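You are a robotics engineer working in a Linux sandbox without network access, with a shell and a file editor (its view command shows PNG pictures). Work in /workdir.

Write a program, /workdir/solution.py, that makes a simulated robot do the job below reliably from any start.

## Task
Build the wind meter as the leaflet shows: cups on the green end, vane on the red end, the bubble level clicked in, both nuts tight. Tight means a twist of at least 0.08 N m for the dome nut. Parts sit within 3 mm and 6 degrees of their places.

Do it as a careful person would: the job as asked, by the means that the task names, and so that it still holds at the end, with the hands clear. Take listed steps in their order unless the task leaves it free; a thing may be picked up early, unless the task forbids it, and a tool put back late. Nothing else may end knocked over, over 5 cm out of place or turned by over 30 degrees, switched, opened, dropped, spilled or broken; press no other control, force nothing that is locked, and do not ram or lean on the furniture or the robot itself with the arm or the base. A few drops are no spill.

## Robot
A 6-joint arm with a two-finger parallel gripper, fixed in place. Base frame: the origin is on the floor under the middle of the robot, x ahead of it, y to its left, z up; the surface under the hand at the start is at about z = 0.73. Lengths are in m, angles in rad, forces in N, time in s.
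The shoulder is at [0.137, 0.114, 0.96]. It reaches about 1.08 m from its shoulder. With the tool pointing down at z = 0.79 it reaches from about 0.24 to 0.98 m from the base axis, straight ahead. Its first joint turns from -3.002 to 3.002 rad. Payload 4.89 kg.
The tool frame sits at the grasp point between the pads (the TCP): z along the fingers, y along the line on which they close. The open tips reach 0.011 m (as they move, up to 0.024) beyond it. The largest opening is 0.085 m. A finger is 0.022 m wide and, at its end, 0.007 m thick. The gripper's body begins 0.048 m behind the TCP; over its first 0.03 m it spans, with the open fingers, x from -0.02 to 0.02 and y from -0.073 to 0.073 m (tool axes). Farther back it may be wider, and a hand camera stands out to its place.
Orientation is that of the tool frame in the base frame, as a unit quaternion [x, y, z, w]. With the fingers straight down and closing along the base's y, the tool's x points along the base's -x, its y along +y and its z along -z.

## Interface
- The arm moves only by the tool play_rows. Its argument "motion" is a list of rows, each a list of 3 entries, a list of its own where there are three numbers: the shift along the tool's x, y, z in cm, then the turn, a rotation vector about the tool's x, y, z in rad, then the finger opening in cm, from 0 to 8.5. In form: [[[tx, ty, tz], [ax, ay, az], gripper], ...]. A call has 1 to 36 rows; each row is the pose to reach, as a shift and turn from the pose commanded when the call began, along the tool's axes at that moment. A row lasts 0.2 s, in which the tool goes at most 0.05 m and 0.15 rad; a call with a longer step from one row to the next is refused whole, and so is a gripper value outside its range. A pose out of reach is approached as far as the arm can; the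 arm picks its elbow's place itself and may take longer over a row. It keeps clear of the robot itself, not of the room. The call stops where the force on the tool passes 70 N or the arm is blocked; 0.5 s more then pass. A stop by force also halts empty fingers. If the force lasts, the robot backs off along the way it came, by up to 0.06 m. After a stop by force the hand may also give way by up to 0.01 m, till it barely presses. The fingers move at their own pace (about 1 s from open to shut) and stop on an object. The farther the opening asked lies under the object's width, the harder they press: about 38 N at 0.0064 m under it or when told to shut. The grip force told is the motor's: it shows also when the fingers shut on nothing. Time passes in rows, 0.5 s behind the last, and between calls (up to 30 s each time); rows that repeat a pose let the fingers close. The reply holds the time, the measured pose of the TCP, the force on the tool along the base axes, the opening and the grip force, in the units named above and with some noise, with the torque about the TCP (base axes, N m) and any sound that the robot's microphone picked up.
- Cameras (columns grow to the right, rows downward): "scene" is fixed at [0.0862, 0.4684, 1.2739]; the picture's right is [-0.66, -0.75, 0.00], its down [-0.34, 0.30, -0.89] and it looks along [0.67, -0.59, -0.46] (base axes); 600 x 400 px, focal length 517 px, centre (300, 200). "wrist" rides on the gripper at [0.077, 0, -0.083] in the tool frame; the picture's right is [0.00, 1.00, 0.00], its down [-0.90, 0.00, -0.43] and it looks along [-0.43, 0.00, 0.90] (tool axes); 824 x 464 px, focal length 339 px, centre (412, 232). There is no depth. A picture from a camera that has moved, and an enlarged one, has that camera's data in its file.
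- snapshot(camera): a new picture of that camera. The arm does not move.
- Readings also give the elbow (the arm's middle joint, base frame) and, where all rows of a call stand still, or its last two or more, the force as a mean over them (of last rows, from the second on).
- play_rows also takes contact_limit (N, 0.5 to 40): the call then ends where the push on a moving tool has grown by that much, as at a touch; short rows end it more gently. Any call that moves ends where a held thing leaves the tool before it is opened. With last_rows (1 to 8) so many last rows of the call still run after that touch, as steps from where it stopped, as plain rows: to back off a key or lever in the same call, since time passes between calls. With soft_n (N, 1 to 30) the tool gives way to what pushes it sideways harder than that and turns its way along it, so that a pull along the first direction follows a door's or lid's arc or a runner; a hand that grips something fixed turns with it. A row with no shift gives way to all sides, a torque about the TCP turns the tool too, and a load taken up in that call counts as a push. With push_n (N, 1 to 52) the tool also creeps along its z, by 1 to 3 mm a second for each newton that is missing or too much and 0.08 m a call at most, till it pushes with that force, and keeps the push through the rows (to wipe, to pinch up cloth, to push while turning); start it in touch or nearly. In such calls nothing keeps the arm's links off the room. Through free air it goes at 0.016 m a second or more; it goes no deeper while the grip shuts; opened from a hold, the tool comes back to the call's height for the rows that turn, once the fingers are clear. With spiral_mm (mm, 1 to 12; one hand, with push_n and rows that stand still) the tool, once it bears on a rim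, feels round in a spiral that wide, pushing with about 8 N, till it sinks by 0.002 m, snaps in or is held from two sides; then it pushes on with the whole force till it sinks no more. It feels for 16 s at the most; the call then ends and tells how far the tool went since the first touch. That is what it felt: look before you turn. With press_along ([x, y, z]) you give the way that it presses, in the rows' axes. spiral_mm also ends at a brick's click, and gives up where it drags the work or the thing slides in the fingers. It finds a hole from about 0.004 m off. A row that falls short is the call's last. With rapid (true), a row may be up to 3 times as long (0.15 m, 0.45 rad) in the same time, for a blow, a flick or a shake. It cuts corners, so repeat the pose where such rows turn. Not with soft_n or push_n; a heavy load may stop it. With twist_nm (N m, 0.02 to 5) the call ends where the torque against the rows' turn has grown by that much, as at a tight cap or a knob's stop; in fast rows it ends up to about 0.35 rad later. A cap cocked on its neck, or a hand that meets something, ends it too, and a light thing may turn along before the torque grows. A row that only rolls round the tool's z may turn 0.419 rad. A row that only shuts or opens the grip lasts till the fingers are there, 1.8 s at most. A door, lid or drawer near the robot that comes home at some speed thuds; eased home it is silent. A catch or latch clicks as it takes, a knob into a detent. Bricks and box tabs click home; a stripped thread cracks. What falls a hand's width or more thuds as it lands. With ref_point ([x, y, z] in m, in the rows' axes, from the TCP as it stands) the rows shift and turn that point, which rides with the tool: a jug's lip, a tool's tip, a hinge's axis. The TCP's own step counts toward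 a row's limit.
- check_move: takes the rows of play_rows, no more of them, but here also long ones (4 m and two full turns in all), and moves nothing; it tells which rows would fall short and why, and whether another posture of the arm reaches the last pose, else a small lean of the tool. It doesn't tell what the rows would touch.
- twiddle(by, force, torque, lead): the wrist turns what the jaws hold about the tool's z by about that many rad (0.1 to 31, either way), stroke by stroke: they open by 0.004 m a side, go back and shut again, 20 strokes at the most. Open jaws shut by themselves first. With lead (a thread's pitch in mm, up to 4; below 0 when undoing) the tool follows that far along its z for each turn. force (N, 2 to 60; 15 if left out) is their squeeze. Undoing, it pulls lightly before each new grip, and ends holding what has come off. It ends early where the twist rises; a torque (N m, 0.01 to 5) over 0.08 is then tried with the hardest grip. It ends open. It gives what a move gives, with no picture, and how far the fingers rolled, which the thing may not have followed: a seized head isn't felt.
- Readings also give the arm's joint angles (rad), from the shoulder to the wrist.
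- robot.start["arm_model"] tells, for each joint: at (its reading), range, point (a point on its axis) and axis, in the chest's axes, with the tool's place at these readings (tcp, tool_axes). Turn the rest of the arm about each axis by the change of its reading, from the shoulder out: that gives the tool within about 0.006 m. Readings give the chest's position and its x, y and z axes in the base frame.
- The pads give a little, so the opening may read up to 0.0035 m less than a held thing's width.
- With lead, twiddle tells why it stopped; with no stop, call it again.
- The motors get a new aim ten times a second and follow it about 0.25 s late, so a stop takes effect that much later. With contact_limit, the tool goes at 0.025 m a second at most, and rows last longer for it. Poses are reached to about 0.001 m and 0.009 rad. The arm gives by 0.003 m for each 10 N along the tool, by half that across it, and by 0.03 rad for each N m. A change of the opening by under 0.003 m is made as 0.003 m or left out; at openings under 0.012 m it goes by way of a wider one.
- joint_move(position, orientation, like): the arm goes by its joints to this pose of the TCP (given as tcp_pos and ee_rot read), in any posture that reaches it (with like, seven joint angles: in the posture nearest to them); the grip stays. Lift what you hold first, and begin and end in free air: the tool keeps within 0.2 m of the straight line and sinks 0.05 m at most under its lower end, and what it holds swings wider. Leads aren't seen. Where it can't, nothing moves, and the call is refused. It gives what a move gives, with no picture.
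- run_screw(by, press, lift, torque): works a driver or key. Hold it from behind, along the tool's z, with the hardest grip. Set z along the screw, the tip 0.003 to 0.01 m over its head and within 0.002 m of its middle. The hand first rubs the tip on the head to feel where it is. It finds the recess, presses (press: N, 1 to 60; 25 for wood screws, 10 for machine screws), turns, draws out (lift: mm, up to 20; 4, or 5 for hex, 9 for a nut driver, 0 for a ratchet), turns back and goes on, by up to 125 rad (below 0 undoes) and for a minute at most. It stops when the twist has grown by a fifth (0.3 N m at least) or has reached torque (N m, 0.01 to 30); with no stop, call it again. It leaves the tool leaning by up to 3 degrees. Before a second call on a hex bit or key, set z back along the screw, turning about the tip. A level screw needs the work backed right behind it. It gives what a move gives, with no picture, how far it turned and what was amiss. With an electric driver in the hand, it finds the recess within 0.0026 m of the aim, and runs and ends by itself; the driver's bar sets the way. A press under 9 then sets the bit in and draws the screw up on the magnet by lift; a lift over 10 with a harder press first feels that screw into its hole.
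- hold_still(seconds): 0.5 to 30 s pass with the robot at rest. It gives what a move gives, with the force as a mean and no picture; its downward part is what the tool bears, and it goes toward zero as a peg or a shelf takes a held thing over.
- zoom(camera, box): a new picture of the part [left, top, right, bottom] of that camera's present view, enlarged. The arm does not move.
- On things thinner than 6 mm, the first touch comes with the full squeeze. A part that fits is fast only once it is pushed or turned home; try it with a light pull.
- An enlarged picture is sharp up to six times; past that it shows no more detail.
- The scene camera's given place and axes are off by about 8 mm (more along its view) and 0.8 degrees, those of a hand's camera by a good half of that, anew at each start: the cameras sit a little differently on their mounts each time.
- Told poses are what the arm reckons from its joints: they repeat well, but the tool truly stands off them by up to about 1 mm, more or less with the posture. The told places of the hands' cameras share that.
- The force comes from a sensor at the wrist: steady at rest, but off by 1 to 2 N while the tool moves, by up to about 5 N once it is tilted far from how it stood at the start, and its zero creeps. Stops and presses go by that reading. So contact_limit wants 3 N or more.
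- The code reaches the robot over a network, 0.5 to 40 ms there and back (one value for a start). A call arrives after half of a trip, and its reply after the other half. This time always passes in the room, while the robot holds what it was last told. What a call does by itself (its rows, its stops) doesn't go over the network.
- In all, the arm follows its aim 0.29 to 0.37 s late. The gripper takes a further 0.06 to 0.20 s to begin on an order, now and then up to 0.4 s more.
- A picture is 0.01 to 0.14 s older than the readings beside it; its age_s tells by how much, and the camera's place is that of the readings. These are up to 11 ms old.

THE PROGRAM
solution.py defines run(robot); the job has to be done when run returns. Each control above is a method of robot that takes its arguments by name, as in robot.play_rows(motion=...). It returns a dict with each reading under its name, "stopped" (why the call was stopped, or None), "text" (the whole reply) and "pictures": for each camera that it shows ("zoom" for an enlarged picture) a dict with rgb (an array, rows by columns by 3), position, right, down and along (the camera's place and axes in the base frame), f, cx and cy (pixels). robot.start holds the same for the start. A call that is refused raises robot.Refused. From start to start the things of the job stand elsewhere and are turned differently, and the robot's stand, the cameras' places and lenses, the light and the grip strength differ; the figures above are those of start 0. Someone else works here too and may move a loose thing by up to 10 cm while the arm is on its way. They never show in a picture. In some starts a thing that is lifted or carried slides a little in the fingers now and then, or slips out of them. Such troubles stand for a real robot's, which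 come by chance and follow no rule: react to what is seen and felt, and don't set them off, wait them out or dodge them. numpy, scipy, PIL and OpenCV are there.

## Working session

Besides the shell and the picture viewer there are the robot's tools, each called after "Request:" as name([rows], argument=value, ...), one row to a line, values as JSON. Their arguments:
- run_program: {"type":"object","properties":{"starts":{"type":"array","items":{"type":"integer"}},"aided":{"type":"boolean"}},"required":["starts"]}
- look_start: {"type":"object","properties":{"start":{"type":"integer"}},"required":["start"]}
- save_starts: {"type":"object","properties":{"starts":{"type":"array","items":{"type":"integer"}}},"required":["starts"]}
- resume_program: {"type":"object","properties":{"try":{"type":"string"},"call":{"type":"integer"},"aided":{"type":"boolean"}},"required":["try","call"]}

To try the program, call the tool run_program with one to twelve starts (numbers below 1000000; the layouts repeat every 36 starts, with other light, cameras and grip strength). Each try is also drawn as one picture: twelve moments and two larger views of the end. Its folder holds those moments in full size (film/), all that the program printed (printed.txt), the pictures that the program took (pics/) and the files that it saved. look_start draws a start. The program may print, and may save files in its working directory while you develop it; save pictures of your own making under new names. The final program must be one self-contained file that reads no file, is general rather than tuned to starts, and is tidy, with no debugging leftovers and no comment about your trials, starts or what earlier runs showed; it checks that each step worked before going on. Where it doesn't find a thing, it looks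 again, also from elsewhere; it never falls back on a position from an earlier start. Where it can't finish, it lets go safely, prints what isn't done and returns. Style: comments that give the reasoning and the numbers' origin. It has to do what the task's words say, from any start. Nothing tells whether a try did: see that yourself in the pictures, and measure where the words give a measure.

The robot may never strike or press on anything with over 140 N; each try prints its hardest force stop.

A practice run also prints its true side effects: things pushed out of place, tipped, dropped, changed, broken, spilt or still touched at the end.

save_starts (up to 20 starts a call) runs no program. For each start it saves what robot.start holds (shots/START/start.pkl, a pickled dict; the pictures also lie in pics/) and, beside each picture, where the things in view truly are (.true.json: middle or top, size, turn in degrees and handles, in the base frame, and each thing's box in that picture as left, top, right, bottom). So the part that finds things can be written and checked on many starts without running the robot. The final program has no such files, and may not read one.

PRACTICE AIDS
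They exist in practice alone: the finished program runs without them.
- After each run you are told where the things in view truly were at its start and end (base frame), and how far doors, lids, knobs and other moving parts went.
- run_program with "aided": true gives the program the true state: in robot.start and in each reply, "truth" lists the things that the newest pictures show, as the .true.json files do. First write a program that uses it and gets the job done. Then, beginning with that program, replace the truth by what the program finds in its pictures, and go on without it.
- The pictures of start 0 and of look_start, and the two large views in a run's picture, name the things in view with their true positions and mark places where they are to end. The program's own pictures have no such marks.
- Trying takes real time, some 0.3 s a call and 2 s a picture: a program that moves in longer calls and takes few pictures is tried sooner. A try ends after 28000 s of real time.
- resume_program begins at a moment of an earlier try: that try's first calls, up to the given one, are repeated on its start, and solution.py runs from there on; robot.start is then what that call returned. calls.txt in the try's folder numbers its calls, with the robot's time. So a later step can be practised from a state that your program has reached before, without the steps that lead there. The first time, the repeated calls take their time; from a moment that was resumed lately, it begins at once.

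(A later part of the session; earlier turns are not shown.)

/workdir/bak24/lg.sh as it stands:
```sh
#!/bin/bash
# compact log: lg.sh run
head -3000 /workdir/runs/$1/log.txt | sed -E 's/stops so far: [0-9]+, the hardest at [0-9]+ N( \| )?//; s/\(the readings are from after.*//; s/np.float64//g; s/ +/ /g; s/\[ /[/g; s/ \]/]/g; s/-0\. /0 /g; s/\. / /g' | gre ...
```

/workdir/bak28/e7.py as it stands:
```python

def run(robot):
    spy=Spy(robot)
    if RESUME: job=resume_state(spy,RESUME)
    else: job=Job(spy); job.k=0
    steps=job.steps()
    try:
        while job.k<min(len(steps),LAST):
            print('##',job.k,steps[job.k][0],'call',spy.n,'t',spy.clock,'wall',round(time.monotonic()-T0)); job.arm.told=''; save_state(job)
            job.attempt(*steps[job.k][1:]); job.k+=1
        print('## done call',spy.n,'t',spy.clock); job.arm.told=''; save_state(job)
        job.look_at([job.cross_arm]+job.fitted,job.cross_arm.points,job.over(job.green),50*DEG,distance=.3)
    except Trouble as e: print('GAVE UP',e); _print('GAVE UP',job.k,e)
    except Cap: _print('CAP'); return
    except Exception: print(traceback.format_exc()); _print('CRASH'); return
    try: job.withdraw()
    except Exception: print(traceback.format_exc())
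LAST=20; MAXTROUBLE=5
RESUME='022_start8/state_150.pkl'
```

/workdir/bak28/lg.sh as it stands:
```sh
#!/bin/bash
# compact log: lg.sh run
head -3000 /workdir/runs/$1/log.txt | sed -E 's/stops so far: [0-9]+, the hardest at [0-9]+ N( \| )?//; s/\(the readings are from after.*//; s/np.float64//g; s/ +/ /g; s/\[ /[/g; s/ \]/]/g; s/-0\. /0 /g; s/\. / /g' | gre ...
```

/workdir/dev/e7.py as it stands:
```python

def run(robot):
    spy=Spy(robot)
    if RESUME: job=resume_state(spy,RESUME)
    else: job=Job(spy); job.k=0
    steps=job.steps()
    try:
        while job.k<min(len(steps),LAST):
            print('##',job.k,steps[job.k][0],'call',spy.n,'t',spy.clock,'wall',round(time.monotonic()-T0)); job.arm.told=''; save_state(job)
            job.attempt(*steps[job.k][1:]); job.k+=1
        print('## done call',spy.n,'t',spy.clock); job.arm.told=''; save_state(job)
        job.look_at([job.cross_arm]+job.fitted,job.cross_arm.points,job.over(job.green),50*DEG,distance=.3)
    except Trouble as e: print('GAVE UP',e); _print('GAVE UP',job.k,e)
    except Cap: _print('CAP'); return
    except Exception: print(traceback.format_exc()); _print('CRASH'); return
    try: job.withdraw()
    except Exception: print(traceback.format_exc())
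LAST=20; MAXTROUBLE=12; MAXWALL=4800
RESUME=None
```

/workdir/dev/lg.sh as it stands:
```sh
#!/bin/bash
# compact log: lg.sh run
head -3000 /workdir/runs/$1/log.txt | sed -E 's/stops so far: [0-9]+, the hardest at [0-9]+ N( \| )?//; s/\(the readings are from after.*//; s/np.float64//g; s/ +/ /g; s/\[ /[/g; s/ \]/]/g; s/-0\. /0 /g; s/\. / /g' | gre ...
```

```bash
cd /workdir/dev && ./lg.sh 030_start7 170 | sed -n '/^## 2/,/^## 3/p' | cut -c1-110 | tail -22;  ./lg.sh 030_start7 170 | sed -n '/^## 8/,$p' | cut -c1-130 | head -130
```

```text
 push 2.7 [-0.38 -0.14 1.67] 0.0 0.0197 ['[-0.02, -0.04, 0.0]']
 push 2.5 [-1.01 0.02 6.19] 0.0 0.0197 ['[0.02, 0.06, 0.01]']
 push 2.4 [-2.74 0.23 12.07] 0.0 0.0197 ['[0.03, 0.03, 0.0]']
 push 2.4 [-4.48 -0.95 16.22] 0.0 0.0197 ['[0.02, 0.14, 0.01]']
 push 1.7 [-4.8 0.5 18.91] 0.0 0.0197 ['[-0.03, 0.1, 0.0]']
 push 0.0 [-2.91 -0.94 20.21] 0.0 0.0197 ['[-0.02, 0.03, -0.01]']
 push -2.4 [-2.9 0.47 22.96] 0.0 0.0197 ['[0.03, 0.08, 0.01]']
 push -3.7 [-3.8 -0.81 23.86] 0.0 0.0197 ['[0.03, 0.12, 0.01]']
 eased [0.94 -2.11 1.55] [818.96 -75.04 817.72] 0.0197
 eased [0.25 -0.94 0.72] [818.96 -75.24 817.82] 0.0197
 seen bubble level 0.93 [817.5 -74.5 791.5 -15 0 0.] moved [-0.4 0.2 0.2 0 0 0.]
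 [69 play_rows] stopped in row 8: CONTACT
 tips touch 1.9 0.0
 push 1.7 [-0.91 0.72 5.56] 0.0 0.0 ['[-0.09, -0.02, 0.01]']
 push 1.7 [-1.82 0.81 9.86] 0.0 0.0 ['[-0.05, 0.05, 0.0]']
 push 1.6 [-0.54 0.76 13.42] 0.0 0.0 ['[-0.02, 0.04, 0.0]']
 push 1.5 [-1.78 -0.13 18.85] 0.0 0.0 ['[-0.12, 0.07, 0.0]']
 push 1.3 [-2.61 1.11 23.04] 0.0 0.0 ['[-0.06, 0.11, 0.0]']
 [76 play_rows] heard: snap
 push 0.4 [-5.11 -0.16 25.9] 0.0 0.0 ['[-0.1, 0.14, 0.0]']
 eased [0.09 0.15 1.07] [818.46 -74.46 825.93] 0.0
## 3 put the speed sensor on call 78 t 186.5 wall 270
## 8 press the red end's bearing on call 296 t 515.4 wall 776
 in hand 0.53 [0 0.2 0.1 0 0 -0.] 0.54 [0 0.2 0.1 0 0 -0.] 14.9
 [300 play_rows] stopped in row 12: CONTACT
 seen ball bearing 0.91 [702.8 -255.2 748 0.1 0 0.] moved [-0.7 -0.9 -1 0 0 0.]
 grip 9.5 [0 0 24.2 150 0 -180.] 9
 took 18.9 [0.01 0.46 0.1] [-0.2 0.6 0.4 -0.1 0 -0.1]
 gripped 0.9 [0.4 0.6 0 0 0 -0.]
 tip 0.94 [811.6 -190.5 851.6] moved [-6.76 -0.5 0.02]
 in hand 0.95 [0 0 0 0 -0.1 0.] 0.95 [0 0 0 0 -0.4 0.] 18.9
 [319 play_rows] stopped in row 7: CONTACT
 push -0.3 [-0.63 0.29 4.34] -0.09993911558736807 0.0189 ['[-0.03, 0.1, 0.0]']
 push -0.7 [-1.6 -1.38 9.07] -0.09296109993303582 0.0189 ['[-0.04, 0.11, 0.01]']
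 push -1.9 [-2.47 -3.01 11.03] 0.027912062617332825 0.0189 ['[-0.08, 0.06, 0.03]']
 eased [-0.21 -2.84 0.97] [812.18 -190.5 872.49] 0.0189
 eased [0.01 -0.9 0.63] [812.18 -190.6 872.49] 0.0189
 bearing 0.9 [0 0.5 35.7 0 0 -0.]
 seen cup hub 0.73 [935.5 37.9 737.7 -12.9 0 -0.] moved [0.1 -0.1 -0.3 0 0 -0.]
 grip 9.5 [0 0 40.9 180 0 180.] 7
 took 14.3 [-0.25 0.48 0.18] [0.5 0.8 -0.5 -0.2 0.2 0.]
 gripped 0.62 [0.3 0.8 -0.2 -0.2 0 0.]
 tip 0.97 [811.6 -190.6 851.7] moved [0.06 -0.15 0.05]
 in hand 0.65 [0 0 0.1 0 -0.1 -0.] 0.68 [-0.1 0 0.2 0 -0.2 -0.] 14.3
 [345 play_rows] stopped in row 7: CONTACT
 lowered [0.1 0.2 -0.3 0.1 0 -0.] [-0.3 0.4 0.1]
 stroke False 6.000000000000001 [0.17 0.08 4.13]
 push 0.6 [0.22 -0.33 4.39] -0.5961791018440397 0.014 ['[-0.13, 0.11, 0.01]']
 push 0.3 [-0.86 0.38 8.99] -0.9924780497286547 0.014 ['[-0.06, 0.11, 0.01]']
 push 0.2 [-1.71 -2.04 13.2] -0.7822138156663337 0.014 ['[-0.15, 0.13, 0.02]']
 push 0.3 [-0.05 -4.18 16.77] -0.6891964587552006 0.014 ['[-0.2, 0.06, -0.01]']
 push -1.3 [-0.29 -5.23 18.49] -0.8856152526803356 0.014 ['[-0.2, 0.01, -0.02]']
 push -4.3 [-0.89 -5.66 18.51] -0.28251343076771684 0.014 ['[-0.27, 0.06, -0.01]']
 eased [2.94 -1.2 0.96] [810.55 -194.53 891.81] 0.014
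 eased [-1.9 0.38 0.41] [810.95 -194.73 891.81] 0.014
 stroke False 6.000000000000001 [0.08 0.24 -1.34]
 push 1.8 [-1.47 0.39 5.07] 0.0 0.014 ['[-0.07, 0.06, 0.01]']
 push 1.7 [-1.99 -0.27 8.94] 0.0034613600342895566 0.014 ['[-0.08, 0.11, 0.03]']
 push 1.4 [-2.11 -1.59 12.1] -0.2859747908020064 0.014 ['[-0.09, 0.06, 0.02]']
 push 1.0 [-1.06 -4.02 16.57] -0.5754109416383023 0.014 ['[-0.27, 0.06, 0.0]']
 push -0.9 [-1.23 -5.17 18.18] -0.27905207073342725 0.014 ['[-0.24, 0.08, 0.0]']
 push -2.2 [-1.4 -6.11 19.58] -0.061865116602523335 0.014 ['[-0.32, 0.13, 0.02]']
 push -3.2 [-0.27 -8.23 22.94] -0.9647871694543345 0.014 ['[-0.41, 0.07, 0.0]']
 eased [0.26 0.03 -4.12] [811.35 -194.13 885.11] 0.014
 stroke True 0.0 [0.68 0.62 -8.06]
 push 22.7 [-0.34 -0.8 0.88] -0.4205284681246181 0.014 ['[-0.11, 0.07, -0.01]']
 push 22.6 [-1.06 -0.17 6.54] -0.520468545104358 0.014 ['[-0.05, 0.1, 0.0]']
 push 22.8 [-2.14 -1.6 11.61] -0.41706710809032854 0.014 ['[-0.11, 0.15, 0.01]']
 push 22.5 [-2.47 -3.45 15.06] -0.2998202309391646 0.014 ['[-0.22, 0.14, 0.0]']
 push 21.9 [-1.79 -5.13 17.87] 0.0034613600342895566 0.014 ['[-0.16, 0.17, -0.01]']
 push 20.7 [-1.97 -6.53 20.21] -0.3893762278160082 0.014 ['[-0.27, 0.1, 0.0]']
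 push 17.9 [-0.62 -6.48 20.17] 0.013845440137158226 0.014 ['[-0.32, 0.01, 0.0]']
 push 12.9 [-0.72 -7.18 20.11] 0.4032216679531942 0.014 ['[-0.27, 0.05, 0.0]']
 push 8.0 [-0.73 -7.8 20.26] 0.41014438802177333 0.014 ['[-0.28, 0.06, 0.0]']
 push 5.7 [-0.45 -7.9 20.29] 0.6100245419812257 0.014 ['[-0.27, 0.04, -0.01]']
 push 3.1 [-1.67 -7.91 20.31] 0.4170671080903524 0.014 ['[-0.32, -0.06, 0.0]']
 push 1.3 [-0.5 -8.12 20.26] 0.7065032589266483 0.014 ['[-0.33, 0.02, 0.0]']
 push -1.3 [-2.61 -8.16 20.65] 0.420528468124642 0.014 ['[-0.26, 0.06, -0.02]']
 push -2.3 [-1.25 -9.06 23.87] -0.2755907106991377 0.014 ['[-0.26, -0.04, 0.0]']
 push -2.4 [-2.58 -11.49 28.49] -0.06532647663681289 0.014 ['[-0.27, 0.05, 0.03]']
 push -2.4 [-1.78 -13.57 31.99] 0.138015037356929 0.014 ['[-0.25, -0.07, 0.04]']
 push -2.5 [-2.95 -15.78 36.56] 0.44475798836467273 0.014 ['[-0.19, 0.01, 0.03]']
 push -2.6 [-3.56 -17.87 40.59] 0.5585435054815432 0.014 ['[-0.15, 0.04, 0.02]']
 eased [3.05 0.17 -0.21] [812.75 -189.63 861.11] 0.014
 eased [0.67 0.2 -0.05] [812.95 -189.63 861.11] 0.014
 drawn [0.23 -0.15 0.02] 0.014
 drawn [0.25 -0.17 -0.01] 0.014
 drawn [0.08 -0.23 -0.18] 0.014
 drawn [0.32 0.02 -0.3] 0.014
 [395 play_rows] stopped in row 3: the held thing left the tool; the commanded pose is now the measured one
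Trouble: the part slipped out of the fingers
 again 8 of 9 []
 tip 0.97 [813 -189.4 851.7] moved [-2.32 -0.89 0.06]
 bearing 0.2 [0 0.1 29.9 0 0 -0.]
Trouble: the ball bearing did not stay on its shaft
 again 9 of 10 [('ball bear', (0.31))]
 hunt ball bearing 1.16 [819.2 -164.5] 0.19 [815.1 -167.9 743.3 -8.9 36.3 -5.5]
 hunt ball bearing 1.11 [809.4 -320.5] 0.42 [812.4 -314.5 738.5 -66.8 28.8 -47.9]
 hunt ball bearing 1.08 [889.4 -312.4] 0.54 [880.7 -302.3 744.3 1.5 80.6 0.3]
 hunt ball bearing 1.06 [819.1 27.5] 0.19 [811.8 12.5 741.1 169.8 51.7 -6.6]
 seen ball bearing 0.16 [697.6 109.7 748.8 0.1 0 -0.] moved [5.2 -0.1 -0.2 0 0 -0.]
Trouble: the ball bearing is not where it was
 again 9 of 10 [('ball bear', (0.29))]
 hunt ball bearing 1.23 [819.2 -162.5] 0.19 [802.9 -171.9 738.4 -169.2 49.8 9.5]
 hunt ball bearing 1.1 [809.4 -318.5] 0.43 [808 -331.7 753.1 179.2 89.4 -0.8]
 hunt ball bearing 1.1 [889.4 -312.4] 0.57 [880.2 -301.8 744.9 2.1 82.1 -0.5]
 hunt ball bearing 0.98 [825.1 23.5] 0.19 [819.6 28.7 752.5 178.5 49.2 0.2]
 seen ball bearing 0.15 [703.4 -254.2 747.8 0.1 0 0.] moved [0.4 -1.1 -1.2 0 0 0.]
Trouble: the ball bearing is not where it was
 again 9 of 10 [('ball bear', (0.32))]
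 hunt ball bearing 1.23 [819.2 -160.5] 0.17 [808.1 -165.5 744 -161.1 48.7 15.7]
 hunt ball bearing 1.11 [809.4 -318.5] 0.43 [808 -331.9 753.2 -179.2 89.5 0.9]
 hunt ball bearing 1.08 [889.4 -312.4] 0.54 [880.4 -302.9 743.4 2 82 -0.4]
 hunt ball bearing 1.05 [819.3 -180.5] 0.14 [817.5 -187.3 750.7 -135.3 43.4 9.1]
 seen ball bearing 0.11 [1090.4 -575.1 748.8 0.1 0 0.] moved [6.3 -4.4 -0.2 0 0 0.]
Trouble: the ball bearing is not where it was
 again 9 of 10 [('ball bear', (0.37))]
 hunt ball bearing 1.23 [819.2 -160.5] 0.23 [815.5 -165.8 753.2 -161 48.9 15.8]
 hunt ball bearing 1.11 [809.4 -318.5] 0.39 [802.2 -333.1 745.6 0.9 88.9 1.]
 hunt ball bearing 1.07 [889.4 -312.4] 0.54 [880.6 -302.8 743.5 2.3 82.2 -0.9]
 hunt ball bearing 1.06 [819.3 -180.5] 0.16 [803.5 -191.4 758.6 131.8 89.5 5.3]
 seen ball bearing 0.15 [702.7 106 747.9 0.1 0 -0.] moved [-0.5 1.2 -1.1 0 0 0.]
Trouble: the ball bearing is not where it was
GAVE UP the ball bearing is not where it was
```

```bash
cd /workdir/dev && ./lg.sh 030_start9 190 | grep -n 'Trouble\|SLID\|left the\|heard' | cut -c1-160; ./lg.sh 030_start9 190 | sed -n '/^## 18/,$p' | head -50
```

```text
20: [57 play_rows] heard: snap
301:Trouble: the wind cup does not go into its place
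353:Trouble: the wind cup does not go into its place
360: [612 play_rows] heard: thud | stopped in row 20: the held thing left the tool; the commanded pose is now the measured one
361:Trouble: the part slipped out of the fingers
409: [745 play_rows] heard: thud | stopped in row 5: the held thing left the tool; the commanded pose is now the measured one
410:Trouble: the part slipped out of the fingers
426:Trouble: there is no place to look at the dome nut from
428:Trouble: there is no place to look at the dome nut from
433:Trouble: there is no place to look at the dome nut from
436:Trouble: there is no place to look at the dome nut from
439:Trouble: there is no place to look at the dome nut from
442:Trouble: there is no place to look at the dome nut from
## 18 screw the green end's nut tight call 734 t 1342.3 wall 2234
 seen dome nut 0.85 [236.1 -545.9 737.1 -45.7 0 -0.] moved [-0.3 -0.4 -0.9 0 0 -0.]
 grip 9.5 [0 0 26.5 135 0 180.] 8
 took 22.9 [-0.13 0.08 1.02] [0.2 -0.6 -0.4 -0.2 0.2 0.3]
 gripped 0.8 [-0.3 -0.5 -0.1 0 0 0.]
 [745 play_rows] heard: thud | stopped in row 5: the held thing left the tool; the commanded pose is now the measured one
Trouble: the part slipped out of the fingers
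 again 1 of 2 []
 seen dome nut 0.78 [333.4 -415.2 737.5 -45.7 0 0.] moved [0.2 -0.1 -0.4 0 0 -0.]
 grip 9.5 [0 0 26.5 150 0 -180.] 7
 took 23.9 [-0.06 -0.39 1.09] [0.3 -0.6 0.1 -0.3 0 0.]
 gripped 0.77 [0 -0.7 -0.1 0 0 0.]
 tip 0.97 [461.8 -553.7 873.2] moved [-0.26 -0.15 0.06]
 in hand 0.89 [0 0 0.1 0 0 0.] 0.85 [0 0 0.4 0 -3.6 -0.] 23.9
 [773 play_rows] stopped in row 9: CONTACT
 nut touch [-0.4 0.8 7.4 0.1 -0.1 0.3]
 [775 twiddle] fingers rolled: 18.5 | strokes: 7
 [776 twiddle] fingers rolled: 15.708 | strokes: 6
 [777 twiddle] fingers rolled: 3.403 | strokes: 4 | stopped: the twist at the wrist rose to the torque asked for
 rotor 0.5 [461.8 -552.3 842 103.8 0 0.] moved [1.4 -0.2 -0.2 -0.2 0 0.]
 nut 0.81 37.6 the twist at the wrist rose to the torque asked for [0.2 -0.7 0.5 0 0 0.]
## 19 screw the red end's nut tight call 783 t 1584.2 wall 2669
Trouble: there is no place to look at the dome nut from
 again 0 of 1 []
Trouble: there is no place to look at the dome nut from
 [820 play_rows] out of reach, approached as far as the arm can: row 7 (row 7: the arm would meet the robot's body; short by 0.009 m and 0.0 rad)
 [821 play_rows] out of reach, approached as far as the arm can: row 1 (row 1: the arm would meet the robot's body; short by 0.034 m and 0.017 rad)
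 [822 play_rows] out of reach, approached as far as the arm can: row 1 (row 1: the arm would meet the robot's body; short by 0.034 m and 0.017 rad)
 again 0 of 1 []
Trouble: there is no place to look at the dome nut from
 again 0 of 1 []
 hunt dome nut 0.18 [135.5 -1056.2] 0.36 [137.4 -1056.1 737.4 -41 77.7 3.9]
Trouble: there is no place to look at the dome nut from
 again 0 of 1 []
 hunt dome nut 0.17 [137 -1054.8] 0.36 [137.5 -1056.1 737.3 -41 78 3.8]
Trouble: there is no place to look at the dome nut from
 again 0 of 1 []
 hunt dome nut 0.13 [137 -1054.8] 0.36 [145.4 -1063.9 745.4 -48.3 58.5 177.3]
Trouble: there is no place to look at the dome nut from
GAVE UP there is no place to look at the dome nut from
```

```bash
cd /workdir/dev && wc -l p*.py d_dev.py e7.py && cat p8_job.py
```

```text
   234 p1_geo.py
   121 p2_kit.py
   199 p3_see.py
   221 p4_arm.py
   319 p5_find.py
   278 p6_bench.py
   428 p7_hand.py
   683 p8_job.py
    16 p9_run.py
    87 d_dev.py
    19 e7.py
  2605 total


# ----------------------------------------------------------------------------------------
# The job
# ----------------------------------------------------------------------------------------

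TIGHT = 0.14    # N m; the 0.08 asked for, and room for the wrist's sensor to read high
LEVEL_HEIGHT = 51.7 * MM


class End:
    """One end of the cross arm: its shaft, and the heights in mm at which its parts come to sit."""

    def __init__(self, offset, top, heights, sockets):
        self.offset, self.top = offset, top * MM
        self.heights = {shape: height * MM for shape, height in heights.items()}
        self.sockets = sockets      # what goes into the hub, by the socket's angle
        self.filled = {}
        self.tip = None             # where the shaft's tip is
        self.measured = False       # whether its height has been seen too
        self.parts = []

    def part(self, *shapes):
        return next((part for part in self.parts if part.shape in shapes), None)

    @property
    def rotor(self):
        """The hub and what stands in its sockets."""
        return [part for part in self.parts if part.shape in HUBS + PEGGED]

    def seat(self, shape):
        return shift(self.tip + (self.heights[shape] - self.top) * Z)


def socket_at(angle):
    """A part's place in a hub's frame."""
    return turn(angle * Z) @ shift([SOCKET_RADIUS, 0, HUB_FACE + STEM_HALF])


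def about(point, angle):
    return shift(point) @ turn(angle * Z) @ shift(-point)


class Job(Hands):
    def __init__(self, robot):
        super().__init__(robot)
        self.green = End(GREEN, 135.6, {SPEED_SENSOR: 51.5, TALL_HOUSING: 51.8, BEARING: 98.4, CUP_HUB: 104.5, NUT: 126.6},
                         {angle * DEG: CUP for angle in (0, 120, 240)})
        self.red = End(RED, 113.6, {DIRECTION_SENSOR: 51.5, SHORT_HOUSING: 51.8, BEARING: 76.4, VANE_HUB: 82.5, NUT: 104.6},
                       {np.pi: TAIL, 0.0: POINTER})
        self.ends = self.green, self.red
        self.fitted = []

    # Keeping track

    @property
    def cross_arm(self):
        return self.all(CROSS_ARM)[0]

    @property
    def north(self):
        """The way that the arrow on the cross arm points."""
        return heading(self.red.tip - self.green.tip)

    @property
    def loose(self):
        return [thing for thing in self.things if thing.shape in PARTS and thing not in self.fitted]

    @property
    def wanted(self):
        """The parts that should be lying about."""
        shapes = list(PARTS)
        for thing in self.fitted + [self.held] * bool(self.held):
            shapes.remove(thing.shape)
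        return shapes

    def loose_parts(self, shape):
        """Those of a shape: first any that the cups will overhang, then lying ones, which like a free hub."""
        found = [thing for thing in self.loose if thing.shape is shape]
        sure = [thing for thing in found if thing.score > SURE]
        if not sure and (not found or shape in self.astray):
            sure = self.hunt(shape)
        found = sure or found
        if not found:
            raise Trouble(f"the {shape.name} is not in sight")
        return sorted(found, key=lambda part: (min(length((part.place[:3, 3] - self.green.tip)[:2]), 0.16),
                                               part.place[2, 2] > 0.9, -self.space(part).tree.query(part.middle)[0]))

    def take_stock(self, views):
        plan = self.plan_of(views)
        self.things = take_stock(plan, FIXTURES, [])
        if not self.all(CROSS_ARM):
            raise Trouble("the cross arm is not in sight")
        self.things += take_stock(plan, PARTS, self.things)
        self.things += [Thing(BEARING_STAND, raised(t.place, -ORIGIN_HEIGHT[BEARING])) for t in self.all(BEARING)]
        for end in self.ends:
            end.tip = apply(self.cross_arm.place @ end.offset, end.top * Z)
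        print("   stock", len(self.things), [(t.shape.name[:9], round(t.score, 2)) for t in self.things if t.score < 0.45])    #DEV

    def find_everything(self):
        views = self.first_views = self.first_survey()
        self.take_stock(views)
        if not any(self.calibrate_on(bearing, views)
                   for bearing in sorted(self.all(BEARING), key=lambda thing: length(thing.middle - self.arm.base))):
            raise Trouble("the camera could not be squared up")
        self.take_stock(views)
        if len(self.loose) < len(PARTS):
            self.survey_again(20 * DEG)

    def survey_again(self, slant=0.0):
        """Find all things anew that are not fitted. Gives the views."""
        views = self.overview(slant)
        for found in take_stock(self.plan_of(views), FIXTURES, []):
            for known in self.all(found.shape) or [found]:
                if found.shape is CROSS_ARM:
                    # Once the housings are on, its two ends look alike.
                    place = found.place @ turn((found.place[:3, 0] @ known.place[:3, 0] < 0) * np.pi * Z)
                    if length(apply(place, CROSS_ARM.skin) - known.points).max() > 4 * MM:
                        self.move_assembly(place @ inverse(known.place))
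                    for end in self.ends:
                        miss = (apply(place, end.offset[:3, 3]) - end.tip) * (1, 1, 0)
                        if length(miss) > 5 * MM:
                            self.note_tip(end, end.tip + miss)
                else:
                    self.things = [thing for thing in self.things if thing is not known] + [found]
        kept = [thing for thing in self.things if thing not in self.loose]
        plan = self.plan_of(views, [self.cross_arm] + self.fitted)
        self.things = kept + take_stock(plan, self.wanted, [t for t in kept if t.shape is not BEARING_STAND], self.refuted)
        print("   again", len(self.loose), "of", len(self.wanted), [(t.shape.name[:9], round(t.score, 2)) for t in self.loose if t.score < 0.45])    #DEV
        return views

    def move_assembly(self, change):
        for thing in [self.cross_arm] + self.fitted:
            thing.place = change @ thing.place
        for end in self.ends:
            end.tip = apply(change, end.tip)

    def note_tip(self, end, tip):
        for part in end.parts:
            part.place = shift(tip - end.tip) @ part.place
        end.tip = tip
        middle = (self.green.tip + self.red.tip) / 2
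        self.cross_arm.place = shift([*middle[:2], MAT_TOP]) @ turn(self.north * Z)

    def note_turn(self, end, angle):
        for part in end.rotor:
            part.place = about(end.tip, angle) @ part.place

    def note_fitted(self, part, seat, end):
        part.place = seat
        self.fitted.append(part)
        end.parts.append(part)

    def note_loose(self, part, end):
        self.fitted.remove(part)
        self.astray.append(part.shape)
        end.parts.remove(part)
        end.filled = {angle: other for angle, other in end.filled.items() if other is not part}

    def find_tip(self, end, near):
        """Look at a shaft's tip, and a bearing that sits on it: twice, unless its height is known."""
        place, views = shift(end.tip), []
        shape = assembled("tip", [(SHAFT_TIP, SAME)] + [(BEARING, inverse(place) @ part.place) for part in end.parts
                                                         if part.shape is BEARING and part.middle[2] > end.tip[2] - 12 * MM])
        points = apply(place, shape.skin[shape.skin[:, 2] > -9 * MM])
        for slant in (0,) if end.measured else (30 * DEG, 0):
            views.append(self.look_at([self.cross_arm] + end.parts, points, near, slant, views, distance=0.14))
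            views[-1].covers = end.rotor[:1]
            place = locate(views[-1:], shape, place, 9 * MM)[0]
            place = locate(views[-1:], shape, place, 2 * MM)[0]
        place, met = fit(views, shape, place, slack([3, 3, 0.1 if end.measured else 2], 0.01))
        print("   tip", round(met, 2), show(place)[:3], "moved", (place[:3, 3] - end.tip) / MM); tile("tip", views, shape, place)    #DEV
        if met < 0.5:
            raise Trouble("the tip of a shaft is not where it was")
        end.measured = True
        self.note_tip(end, place[:3, 3])

    def find_rotor(self, end, near):
        """Look from two sides at a hub, which may have turned on its shaft. Gives the views."""
        hub, views = end.rotor[0], []
        top = end.part(NUT) or Thing(SHAFT_TIP, shift(end.tip))
        whole = assembled("rotor", [(part.shape, inverse(hub.place) @ part.place) for part in end.rotor + [top]])
        place, points = hub.place, hub.middle + 1.4 * (hub.points - hub.middle)
        for slant in (0, 35 * DEG):
            views.append(self.look_at([self.cross_arm] + end.parts, points, near, slant, views))
            if len(views) == 1:
                place = locate(views, whole, place, 6 * MM, 60 * DEG if hub.shape is CUP_HUB else np.pi)[0]
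        place, met = locate(views, whole, place, 2 * MM, 4 * DEG)
        if len(end.filled) < len(end.sockets):
            # Parts droop in their sockets, so the hub alone gives the last tenths.
            for view in views:
                view.covers = [Thing(part.shape, place @ inverse(hub.place) @ part.place) for part in end.rotor[1:]]
            place, met = fit(views, hub.shape, place, slack([2, 2, 0.5], [0.05, 0.05, 3]))
        print("   rotor", round(met, 2), show(place), "moved", show(inverse(hub.place) @ place)); tile("rotor", views, hub.shape if len(end.filled) < len(end.sockets) else whole, place)    #DEV
        if met < 0.3:
            raise Trouble(f"the {hub.shape.name} is not where it was")
        self.note_turn(end, heading(place[:3, 0]) - heading(hub.place[:3, 0]))
        self.note_tip(end, end.tip + (place[:3, 3] - hub.place[:3, 3]) * (1, 1, 0))
        return views

    def over(self, end):
        return shift(end.tip + 60 * MM * Z) @ pointing_down(self.arm.bearing(end.tip))

    # Moves that several steps share

    def plan_pick(self, shape, grips, seats, travel, spared=()):
        """A part that can be taken to one of the seats, its grip and the seat's number."""
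        for _ in range(5):
            parts = self.loose_parts(shape)
            for part in parts:
                self.inspect(part)
                choice = (shape in PEGGED or part.place[2, 2] > 0.99) and self.choose_grip(part, grips, seats, travel, spared)
                if choice:
                    return part, *choice
            overhanging = [end for end in self.ends for other in end.rotor[1:]
                           if length((other.points - parts[0].middle)[:, :2]).min() < 0.09]
            if overhanging and self.holders(parts[0]):
                self.turn_rotor(overhanging[0], 45 * DEG)
                raise Trouble(f"the {overhanging[0].rotor[0].shape.name} had to be turned out of the way")
            if not any(self.lay_nearer(part) for part in parts):
                self.drag_clear(parts[0])
                self.survey_again()
        raise Trouble(f"there is no room to take the {shape.name}")

    def carry(self, shape, grips, ends, seat, travel, yaws=YAWS):
        """Take a round part, unless it is in the hand already, and hold it just over its way in.

        seat is a function, as the cross arm is looked at on the way. Gives the place aimed at.
        """
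        if self.held and self.held.shape is not shape:
            self.put_aside()
        if not self.held:
            self.take(*self.plan_pick(shape, grips, [(seat() @ turn(yaw * Z), 0) for yaw in yaws], travel)[:2])
        turned = turn(yaws[self.choose_seat([seat() @ turn(yaw * Z) for yaw in yaws], travel)] * Z)
        for end in ends:
            self.find_tip(end, self.hand_for(raised(seat() @ turned, travel + 20 * MM)))
        place = seat() @ turned
        self.go(self.hand_for(raised(place, travel + 15 * MM)))
        self.check_held()
        self.arm.settle(self.hand_for(raised(place, travel + 3 * MM)))
        return place

    def slide_down(self, shape, grips, end, seat, yaws=YAWS):
        """Carry a part to a shaft that it slides on freely, and lower it to its seat. Gives that."""
        travel = max(end.tip[2] - seat()[2, 3], 0)
        place = self.carry(shape, grips, [end], seat, travel, yaws)
        # The rows are short where the bore meets the tip and, 10 mm on, the step at the thread's end.
        bore = travel - 20 * MM * (shape in (TALL_HOUSING, SHORT_HOUSING))
        stages = (bore + 3 * MM, 3 * MM), (max(bore - 16 * MM, 5 * MM), 1.5 * MM), (5 * MM, 3 * MM), (-5 * MM, 1 * MM)
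        self.lower(place, stages, 2 * MM, bore - 3 * MM, self.north)
        return place

    def push(self, height, hardest, end=None, sound=None):
        """Push down toward a height, 2.5 mm or about 5 N at a time. Gives how far short the tool stayed.

        A thing that slid is home, or caught, once it stands 16 N more. The cross arm starts to
        tip at 8 N on an end, 65 mm outside its foot; aiming inward holds it up by its shaft.
        """
        arm = self.arm
        arm.move(rest=2)
        start, first, force, sliding = arm.aim, arm.place[:3, 3], 0.0, np.inf
        inward = unit((self.cross_arm.middle - end.tip) * (1, 1, 0)) if end else np.zeros(3)
        depth, step, tipped = 0.0, 2.5 * MM, 0.0
        for _ in range(40):
            before, depth = arm.place[2, 3], depth + step
            lever = 65 * MM / (before - MAT_TOP - 20 * MM)
            tipped += max((first - arm.place[:3, 3]) @ inward - 1.2 * MM, 0)
            aside = (max(force - 4, 0) * lever / STIFFNESS + min(tipped, 4 * MM)) * inward
            stopped = arm.move(shift(aside - depth * Z) @ start, step=5 * MM, rest=2)
            force, short, gone = arm.force[2] - arm.zero[2], arm.place[2, 3] - height, before - arm.place[2, 3]
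            print("      push %.1f" % (short / MM), arm.force - arm.zero, (arm.place[:3, 3] - first) @ inward / MM, arm.width, re.findall("ft_torque: (.*)", arm.told)[-1:])    #DEV
            slides = gone > 0.7 * step and force > 8
            step, sliding = 5 * MM if slides and short > 11 * MM else 2.5 * MM, force if slides else sliding
            if stopped or force > min(hardest, sliding + 16) or short < -3 * MM or (sound and sound in arm.told):
                break
        self.ease(raised(start, arm.place[2, 3] - first[2] + 0.5 * MM))
        return short

    def ease(self, aim):
        """Take the load off: rise while the cross arm springs back, then follow it if its foot has slid."""
        arm = self.arm
        for _ in range(7):
            arm.move(aim, step=5 * MM, rest=2)
            load = arm.force - arm.zero
            print("      eased", load, arm.place[:3, 3] / MM, arm.width)    #DEV
            if load[2] > 2.5:
                aim = raised(aim, (load[2] - 1) / STIFFNESS)
            elif length(load[:2]) > 2:
< truncated lines 302-426 >
..._HUB: self.arm.bearing(end.tip) + np.array([90, 210, 330]) * DEG}.get(shape, YAWS)
        seat = self.slide_down(shape, round_grips(shape), end, lambda: end.seat(shape), yaws)
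        self.note_fitted(self.let_go(end.top - end.heights[shape] + 15 * MM), seat, end)

    def press_bearing_on(self, end, drift):
        """It takes up to 30 N all the way: more than the pads hold, and a fingertip would cock it.

        So it is only started on the tip, and then driven home with the other end's hub.
        """
        arm, travel = self.arm, end.top - end.heights[BEARING]
        if end.part(BEARING):
            self.find_tip(end, self.over(end))
        else:
            place = self.carry(BEARING, round_grips(BEARING, LEANS[:3]), [end], lambda: raised(end.seat(BEARING), travel - MM), MM)
            arm.feel(-7 * MM * Z)
            self.push(self.hand_for(place)[2, 3], 11, end)
            self.note_fitted(self.let_go(18 * MM), place, end)
        bearing = end.part(BEARING)
        for tries in range(5):
            height = self.bearing_height(end)
            if height < 1.5 * MM:
                bearing.place = end.seat(BEARING)
                return
            if height < 4.5 * MM and tries % 2:
                self.put_aside()
                self.centre_housing(end)
            self.slide_down(drift, BOSS_GRIPS, end, lambda: raised(end.seat(BEARING), height + 6 * MM))
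            self.drive(end)
            bearing.place = shift(apply(arm.place @ self.held.place, -6 * MM * Z))
            end.tip = np.r_[bearing.place[:2, 3], end.tip[2]]
            self.draw_off(end.tip[2] + 6 * MM - bearing.place[2, 3])
            self.find_tip(end, arm.aim)
        raise Trouble("the ball bearing is not home")

    def drive(self, end):
        """Push a bearing down with the hub that rests on it.

        Until the shaft has entered the hub, only friction of about 0.3 passes the inward force
        on, and a tight bearing needs up to 0.5. So the hub first leans: by the 6 degrees of the
        bearing's play, more if that gains little. The strokes are too short to tip the cross arm far.
        """
        arm, lean, leaning, before = self.arm, 6 * DEG, 0.0, np.inf
        axis = unit(np.cross(self.cross_arm.middle - end.tip, Z))
        for _ in range(8):
            face = apply(arm.place, self.held.place[:3, 3])
            threaded = face[2] < end.tip[2] - 3 * MM
            if face[2] > before - 2 * MM:
                lean = min(lean + 3 * DEG, 12 * DEG)
            for angle in lean * np.array([0] if threaded else [1, 0.7, 0.4, 0]):
                hand = shift(face) @ turn((angle - leaning) * axis) @ shift(-face) @ arm.aim
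                if arm.solve(hand) is not None:
                    break
            arm.move(hand)
            print("   stroke", threaded, np.degrees(angle), (face - end.tip) / MM)    #DEV
            leaning, before = angle, face[2]
            stroke = face[2] - 6 * MM - end.seat(BEARING)[2, 3] if threaded else 2 * MM
            self.push(arm.place[2, 3] - stroke, 48, end)
            if threaded:
                return
        self.ease(shift(face) @ turn(-leaning * axis) @ shift(-face) @ arm.aim)

    def draw_off(self, height):
        """Lift the held hub off its shaft.

        The push leaves it strained between the pads, so it would bind, and 3 N would lift the
        cross arm with it. Letting go for a moment sets it square.
        """
        arm, low, count = self.arm, raised(self.arm.aim, 0.5 * MM), int(height / (6 * MM)) + 1
        for aside in [np.zeros(3)] + ASIDE[:4]:
            arm.move(low, step=2 * MM)
            arm.loaded = False
            arm.move(shift(aside) @ low, opening=BOSS_WIDTH + 5 * MM, rest=4)
            arm.grip(BOSS_WIDTH - SQUEEZE)
            arm.loaded = True
            for _ in range(count):
                self.rise(height / count, rest=2)
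                print("      drawn", arm.force - arm.zero, arm.width)    #DEV
                if arm.force[2] < arm.zero[2] - 2.5:
                    break
            else:
                return
        arm.move(raised(low, height), step=2 * MM)

    def bearing_height(self, end):
        """How far a bearing stands over its seat. Under load the arm's own height tells that too loosely."""
        bearing, seat, travel = end.part(BEARING), end.seat(BEARING), end.top - end.heights[BEARING]
        points = np.r_[apply(seat, BEARING.skin), apply(raised(seat, travel), BEARING.skin)]
        view = self.look_at([self.cross_arm] + end.parts, points, self.arm.aim, 35 * DEG)
        places = spread(raised(seat, travel / 2), (shift, Z, travel / 2 + 1 * MM, 0.5 * MM))
        place = places[rate_places([view], BEARING, places, 0.8 * MM).argmax()]
        if place[2, 3] < seat[2, 3] + travel / 2:
            place[:2, 3] = fit([view], SHAFT_TIP, shift(end.tip), slack([1, 1, 0.05], 0.01))[0][:2, 3]
        bearing.place, met = fit([view], BEARING, place, slack([0.2, 0.2, 2], 0.01))
        print("   bearing", round(met, 2), show(inverse(seat) @ bearing.place)); tile("bearing", [view], BEARING, bearing.place)    #DEV
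        if met < 0.4:
            self.note_loose(bearing, end)
            raise Trouble("the ball bearing did not stay on its shaft")
        return bearing.place[2, 3] - seat[2, 3]

    def centre_housing(self, end):
        """A housing has more play on its shaft than the bearing has in its recess, whose rim may so be in the way."""
        arm, housing = self.arm, end.part(TALL_HOUSING, SHORT_HOUSING)
        space, (width, tips) = self.space(*end.parts), np.array(HOLDS[housing.shape]) * MM
        hands = [housing.place @ pads_on(tips, yaw, lean, width) for yaw in YAWS for lean in LEANS[:3]]
        hand = max(hands, key=lambda hand: self.merit(space, hand, width, 50 * MM, MAT_TOP) + 9 * abs(hand[2, 2]))
        self.go(raised(hand, 65 * MM), width + PLAY)
        if not arm.feel(-65 * MM * Z, step=4 * MM):
            arm.grip(width - SQUEEZE)
            if self.rub(self.north, -2 * MM):
                arm.move(hand, step=1 * MM)
            arm.grip(width + PLAY)
        self.rise(hand[2, 3] + 65 * MM - arm.aim[2, 3])
        self.find_tip(end, arm.aim)

    def plug_in(self, shape, end, count=1):
        """Stand a cup, the tail or the pointer in a socket, unless so many are there already."""
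        if sum(part.shape is shape for part in end.parts) < count:
            self.stand_in_socket(shape, end)
        else:
            self.find_rotor(end, self.over(end))
        self.check_plugged(end, *list(end.filled.items())[-1])

    def stand_in_socket(self, shape, end):
        arm, hub = self.arm, end.rotor[0]
        free = [angle for angle, kind in end.sockets.items() if kind is shape and angle not in end.filled]
        if not self.held:
            turns = np.arange(-180, 180, 15) * DEG
            options = list(itertools.product(free, turns))
            seats = [(hub.place @ socket_at(angle + turned), (3 + abs(turned)) * bool(turned)) for angle, turned in options]
            # The hub may be turned first, so its other parts count as they stand to the socket.
            others = np.concatenate([apply(inverse(socket_at(free[0])) @ socket_at(angle), kind.skin)
                                     for angle, kind in end.sockets.items() if angle != free[0]])
            grips = [grip for grip in stem_grips(shape) if hand_gap(grip.hand, grip.width + PLAY, others) > 3 * MM]
            part, grip, number = self.plan_pick(shape, grips, seats, 2 * PEG_DEPTH, end.rotor[1:])
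            if options[number][1]:
                self.turn_rotor(end, options[number][1])
                self.inspect(part)
            self.take(part, grip)
        angle = free[self.choose_seat([hub.place @ socket_at(angle) for angle in free], 2 * PEG_DEPTH)]
        self.find_rotor(end, self.hand_for(raised(hub.place @ socket_at(angle), 40 * MM)))
        seat = hub.place @ socket_at(angle)
        self.go(self.hand_for(raised(seat, 32 * MM)))
        self.check_held()
        arm.settle(self.hand_for(raised(seat, PEG_DEPTH + 5 * MM)))
        # Once the peg's 1.2 mm chamfer is in, the hub turns with it until the two squares agree.
        self.lower(seat, ((-4 * MM, 1 * MM),), 4.5 * MM, PEG_DEPTH - 0.5 * MM, heading(seat[:3, 1]))
        end.filled[angle] = self.let_go(30 * MM)
        self.note_fitted(end.filled[angle], seat, end)

    def check_plugged(self, end, angle, part):
        """A part's play lets it droop by some 5 degrees, which lifts its head by 1 mm, until the nut is on."""
        hub = end.rotor[0]
        for _ in range(2):
            try:
                self.inspect(part, [2, 4, 6])
            except Trouble:
                self.note_loose(part, end)
                raise
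            seen, part.place = part.place, hub.place @ socket_at(angle)
            self.note_turn(end, wrap(heading(seen[:3, 0]) - heading(part.place[:3, 0])))
            off = inverse(part.place) @ seen
            print("   sits", show(off))    #DEV
            if length(off[:2, 3]) < 3.5 * MM and off[2, 3] < 2.5 * MM and off[2, 2] > np.cos(11 * DEG):
                return
            self.press_with_tips(self.tips_over(part.place @ shift([4 * MM, 0, STEM_HALF]), 22 * MM), 10, end)
        raise Trouble(f"the {part.shape.name} does not sit in its socket")

    def align(self, end):
        """Turn a rotor as the leaflet draws it: a cup toward the middle, the pointer along the arrow."""
        hub = end.rotor[0]
        for _ in range(3):
            self.find_rotor(end, self.over(end))
            angle = wrap(self.north - heading(hub.place[:3, 0]), 2 * np.pi / (3 if hub.shape is CUP_HUB else 1))
            print("   off north %.1f" % np.degrees(angle))    #DEV
            if abs(angle) < 3 * DEG:
                return
            self.turn_rotor(end, angle)

    def screw_nut_on(self, end):
        """The thread takes six turns, after which the twist rises."""
        arm, width, travel = self.arm, HOLDS[NUT][0] * MM, end.top - end.heights[NUT]
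        if not end.part(NUT):
            seat = self.carry(NUT, round_grips(NUT, LEANS[:1]), [end], lambda: end.seat(NUT), travel)
            arm.feel(-9 * MM * Z)
            print("   nut touch", show(inverse(seat) @ arm.place @ self.held.place))    #DEV
            arm.move(raised(arm.aim, -1.5 * MM))
            self.things.append(self.held)
            self.note_fitted(self.held, raised(seat, 6 * MM), end)
            self.held, arm.loaded = None, False
        else:
            hand = shift(end.part(NUT).place[:3, 3]) @ pads_on(3 * MM, arm.bearing(end.tip), 0, width)
            self.go(raised(hand, 25 * MM), width + PLAY)
            if arm.feel(-25 * MM * Z, step=3 * MM):
                self.rise(25 * MM)
                raise Trouble("the fingers met something at a dome nut")
        nut, turned, stopped = end.part(NUT), 0.0, None
        for _ in range(6):
            rolled, stopped = arm.twiddle(min(31, 52 - turned), TIGHT)
            turned += rolled
            if stopped or turned > 48:
                break
        arm.grip(max(arm.width, width + PLAY))
        self.rise(30 * MM)
        nut.place = end.seat(NUT)
        views = self.find_rotor(end, self.over(end))
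        places = spread(raised(end.seat(NUT), 3 * MM), (shift, Z, 5 * MM, 0.3 * MM))
        nut.place, met = fit(views, NUT, places[rate_places(views, NUT, places, 0.3 * MM).argmax()], slack([1, 1, 1], 0.01))
        print("   nut", round(met, 2), round(turned, 1), stopped, show(inverse(end.seat(NUT)) @ nut.place)); tile("nut", views, NUT, nut.place)    #DEV
        if met < 0.3:
            self.note_loose(nut, end)
            raise Trouble("a dome nut did not stay on its shaft")
        if "twist" not in (stopped or "") or nut.place[2, 3] - end.seat(NUT)[2, 3] > 2 * MM:
            raise Trouble("a dome nut is not tight")

    def steps(self):
        """The leaflet's steps, in its order."""
        green, red = self.ends
        return [("find the parts", self.find_everything),
                ("bring the cross arm within reach", self.bring_near),
                ("click the bubble level in", self.click_level_in),
                ("put the speed sensor on", self.slide_on, SPEED_SENSOR, green),
                ("put the direction sensor on", self.slide_on, DIRECTION_SENSOR, red),
                ("put the tall housing on", self.slide_on, TALL_HOUSING, green),
                ("put the short housing on", self.slide_on, SHORT_HOUSING, red),
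                ("press the green end's bearing on", self.press_bearing_on, green, VANE_HUB),
                ("press the red end's bearing on", self.press_bearing_on, red, CUP_HUB),
                ("put the cup hub on", self.slide_on, CUP_HUB, green),
                ("put the vane hub on", self.slide_on, VANE_HUB, red),
                ("plug the first cup in", self.plug_in, CUP, green, 1),
                ("plug the second cup in", self.plug_in, CUP, green, 2),
                ("plug the third cup in", self.plug_in, CUP, green, 3),
                ("plug the tail in", self.plug_in, TAIL, red),
                ("plug the pointer in", self.plug_in, POINTER, red),
                ("turn the cups as drawn", self.align, green),
                ("turn the vane as drawn", self.align, red),
                ("screw the green end's nut tight", self.screw_nut_on, green),
                ("screw the red end's nut tight", self.screw_nut_on, red)]

    def attempt(self, step, *arguments):
        """Do a step. After a trouble, look over the bench again, each time from elsewhere, and retry."""
        for slant in (None, 0.0, 20 * DEG, -12 * DEG, 10 * DEG, 0.0):
            try:
                if slant is not None:
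                    self.recover(slant)
                return step(*arguments)
            except (Trouble, self.arm.robot.Refused) as trouble:
                print(f"Trouble: {trouble}")
                last = trouble
        raise Trouble(last)

    def recover(self, slant):
        """A part that is still in the hand gets one more try; after that it is taken afresh."""
        if self.held and not self.arm.holding:
            self.astray.append(self.held.shape)
            self.held, self.arm.loaded = None, False
        if self.all(CROSS_ARM):
            self.survey_again(slant)
        if not self.fit_to_use:
            self.put_aside()
        self.fit_to_use = False

    def put_aside(self):
        if self.held and self.arm.holding:
            places = self.spare_places(self.held)
            self.set_down(places[self.choose_seat([place for place, _ in places], 10 * MM, [cost for _, cost in places])][0])

    def withdraw(self):
        """Lay down what the hand still holds, and stand clear of the work."""
        self.put_aside()
        spot = self.arm.base + 0.45 * level_way(heading(self.arm.place[:3, 3] - self.arm.base)) + 0.07 * Z
        self.go(shift(spot) @ pointing_down(self.arm.bearing(spot)))
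```

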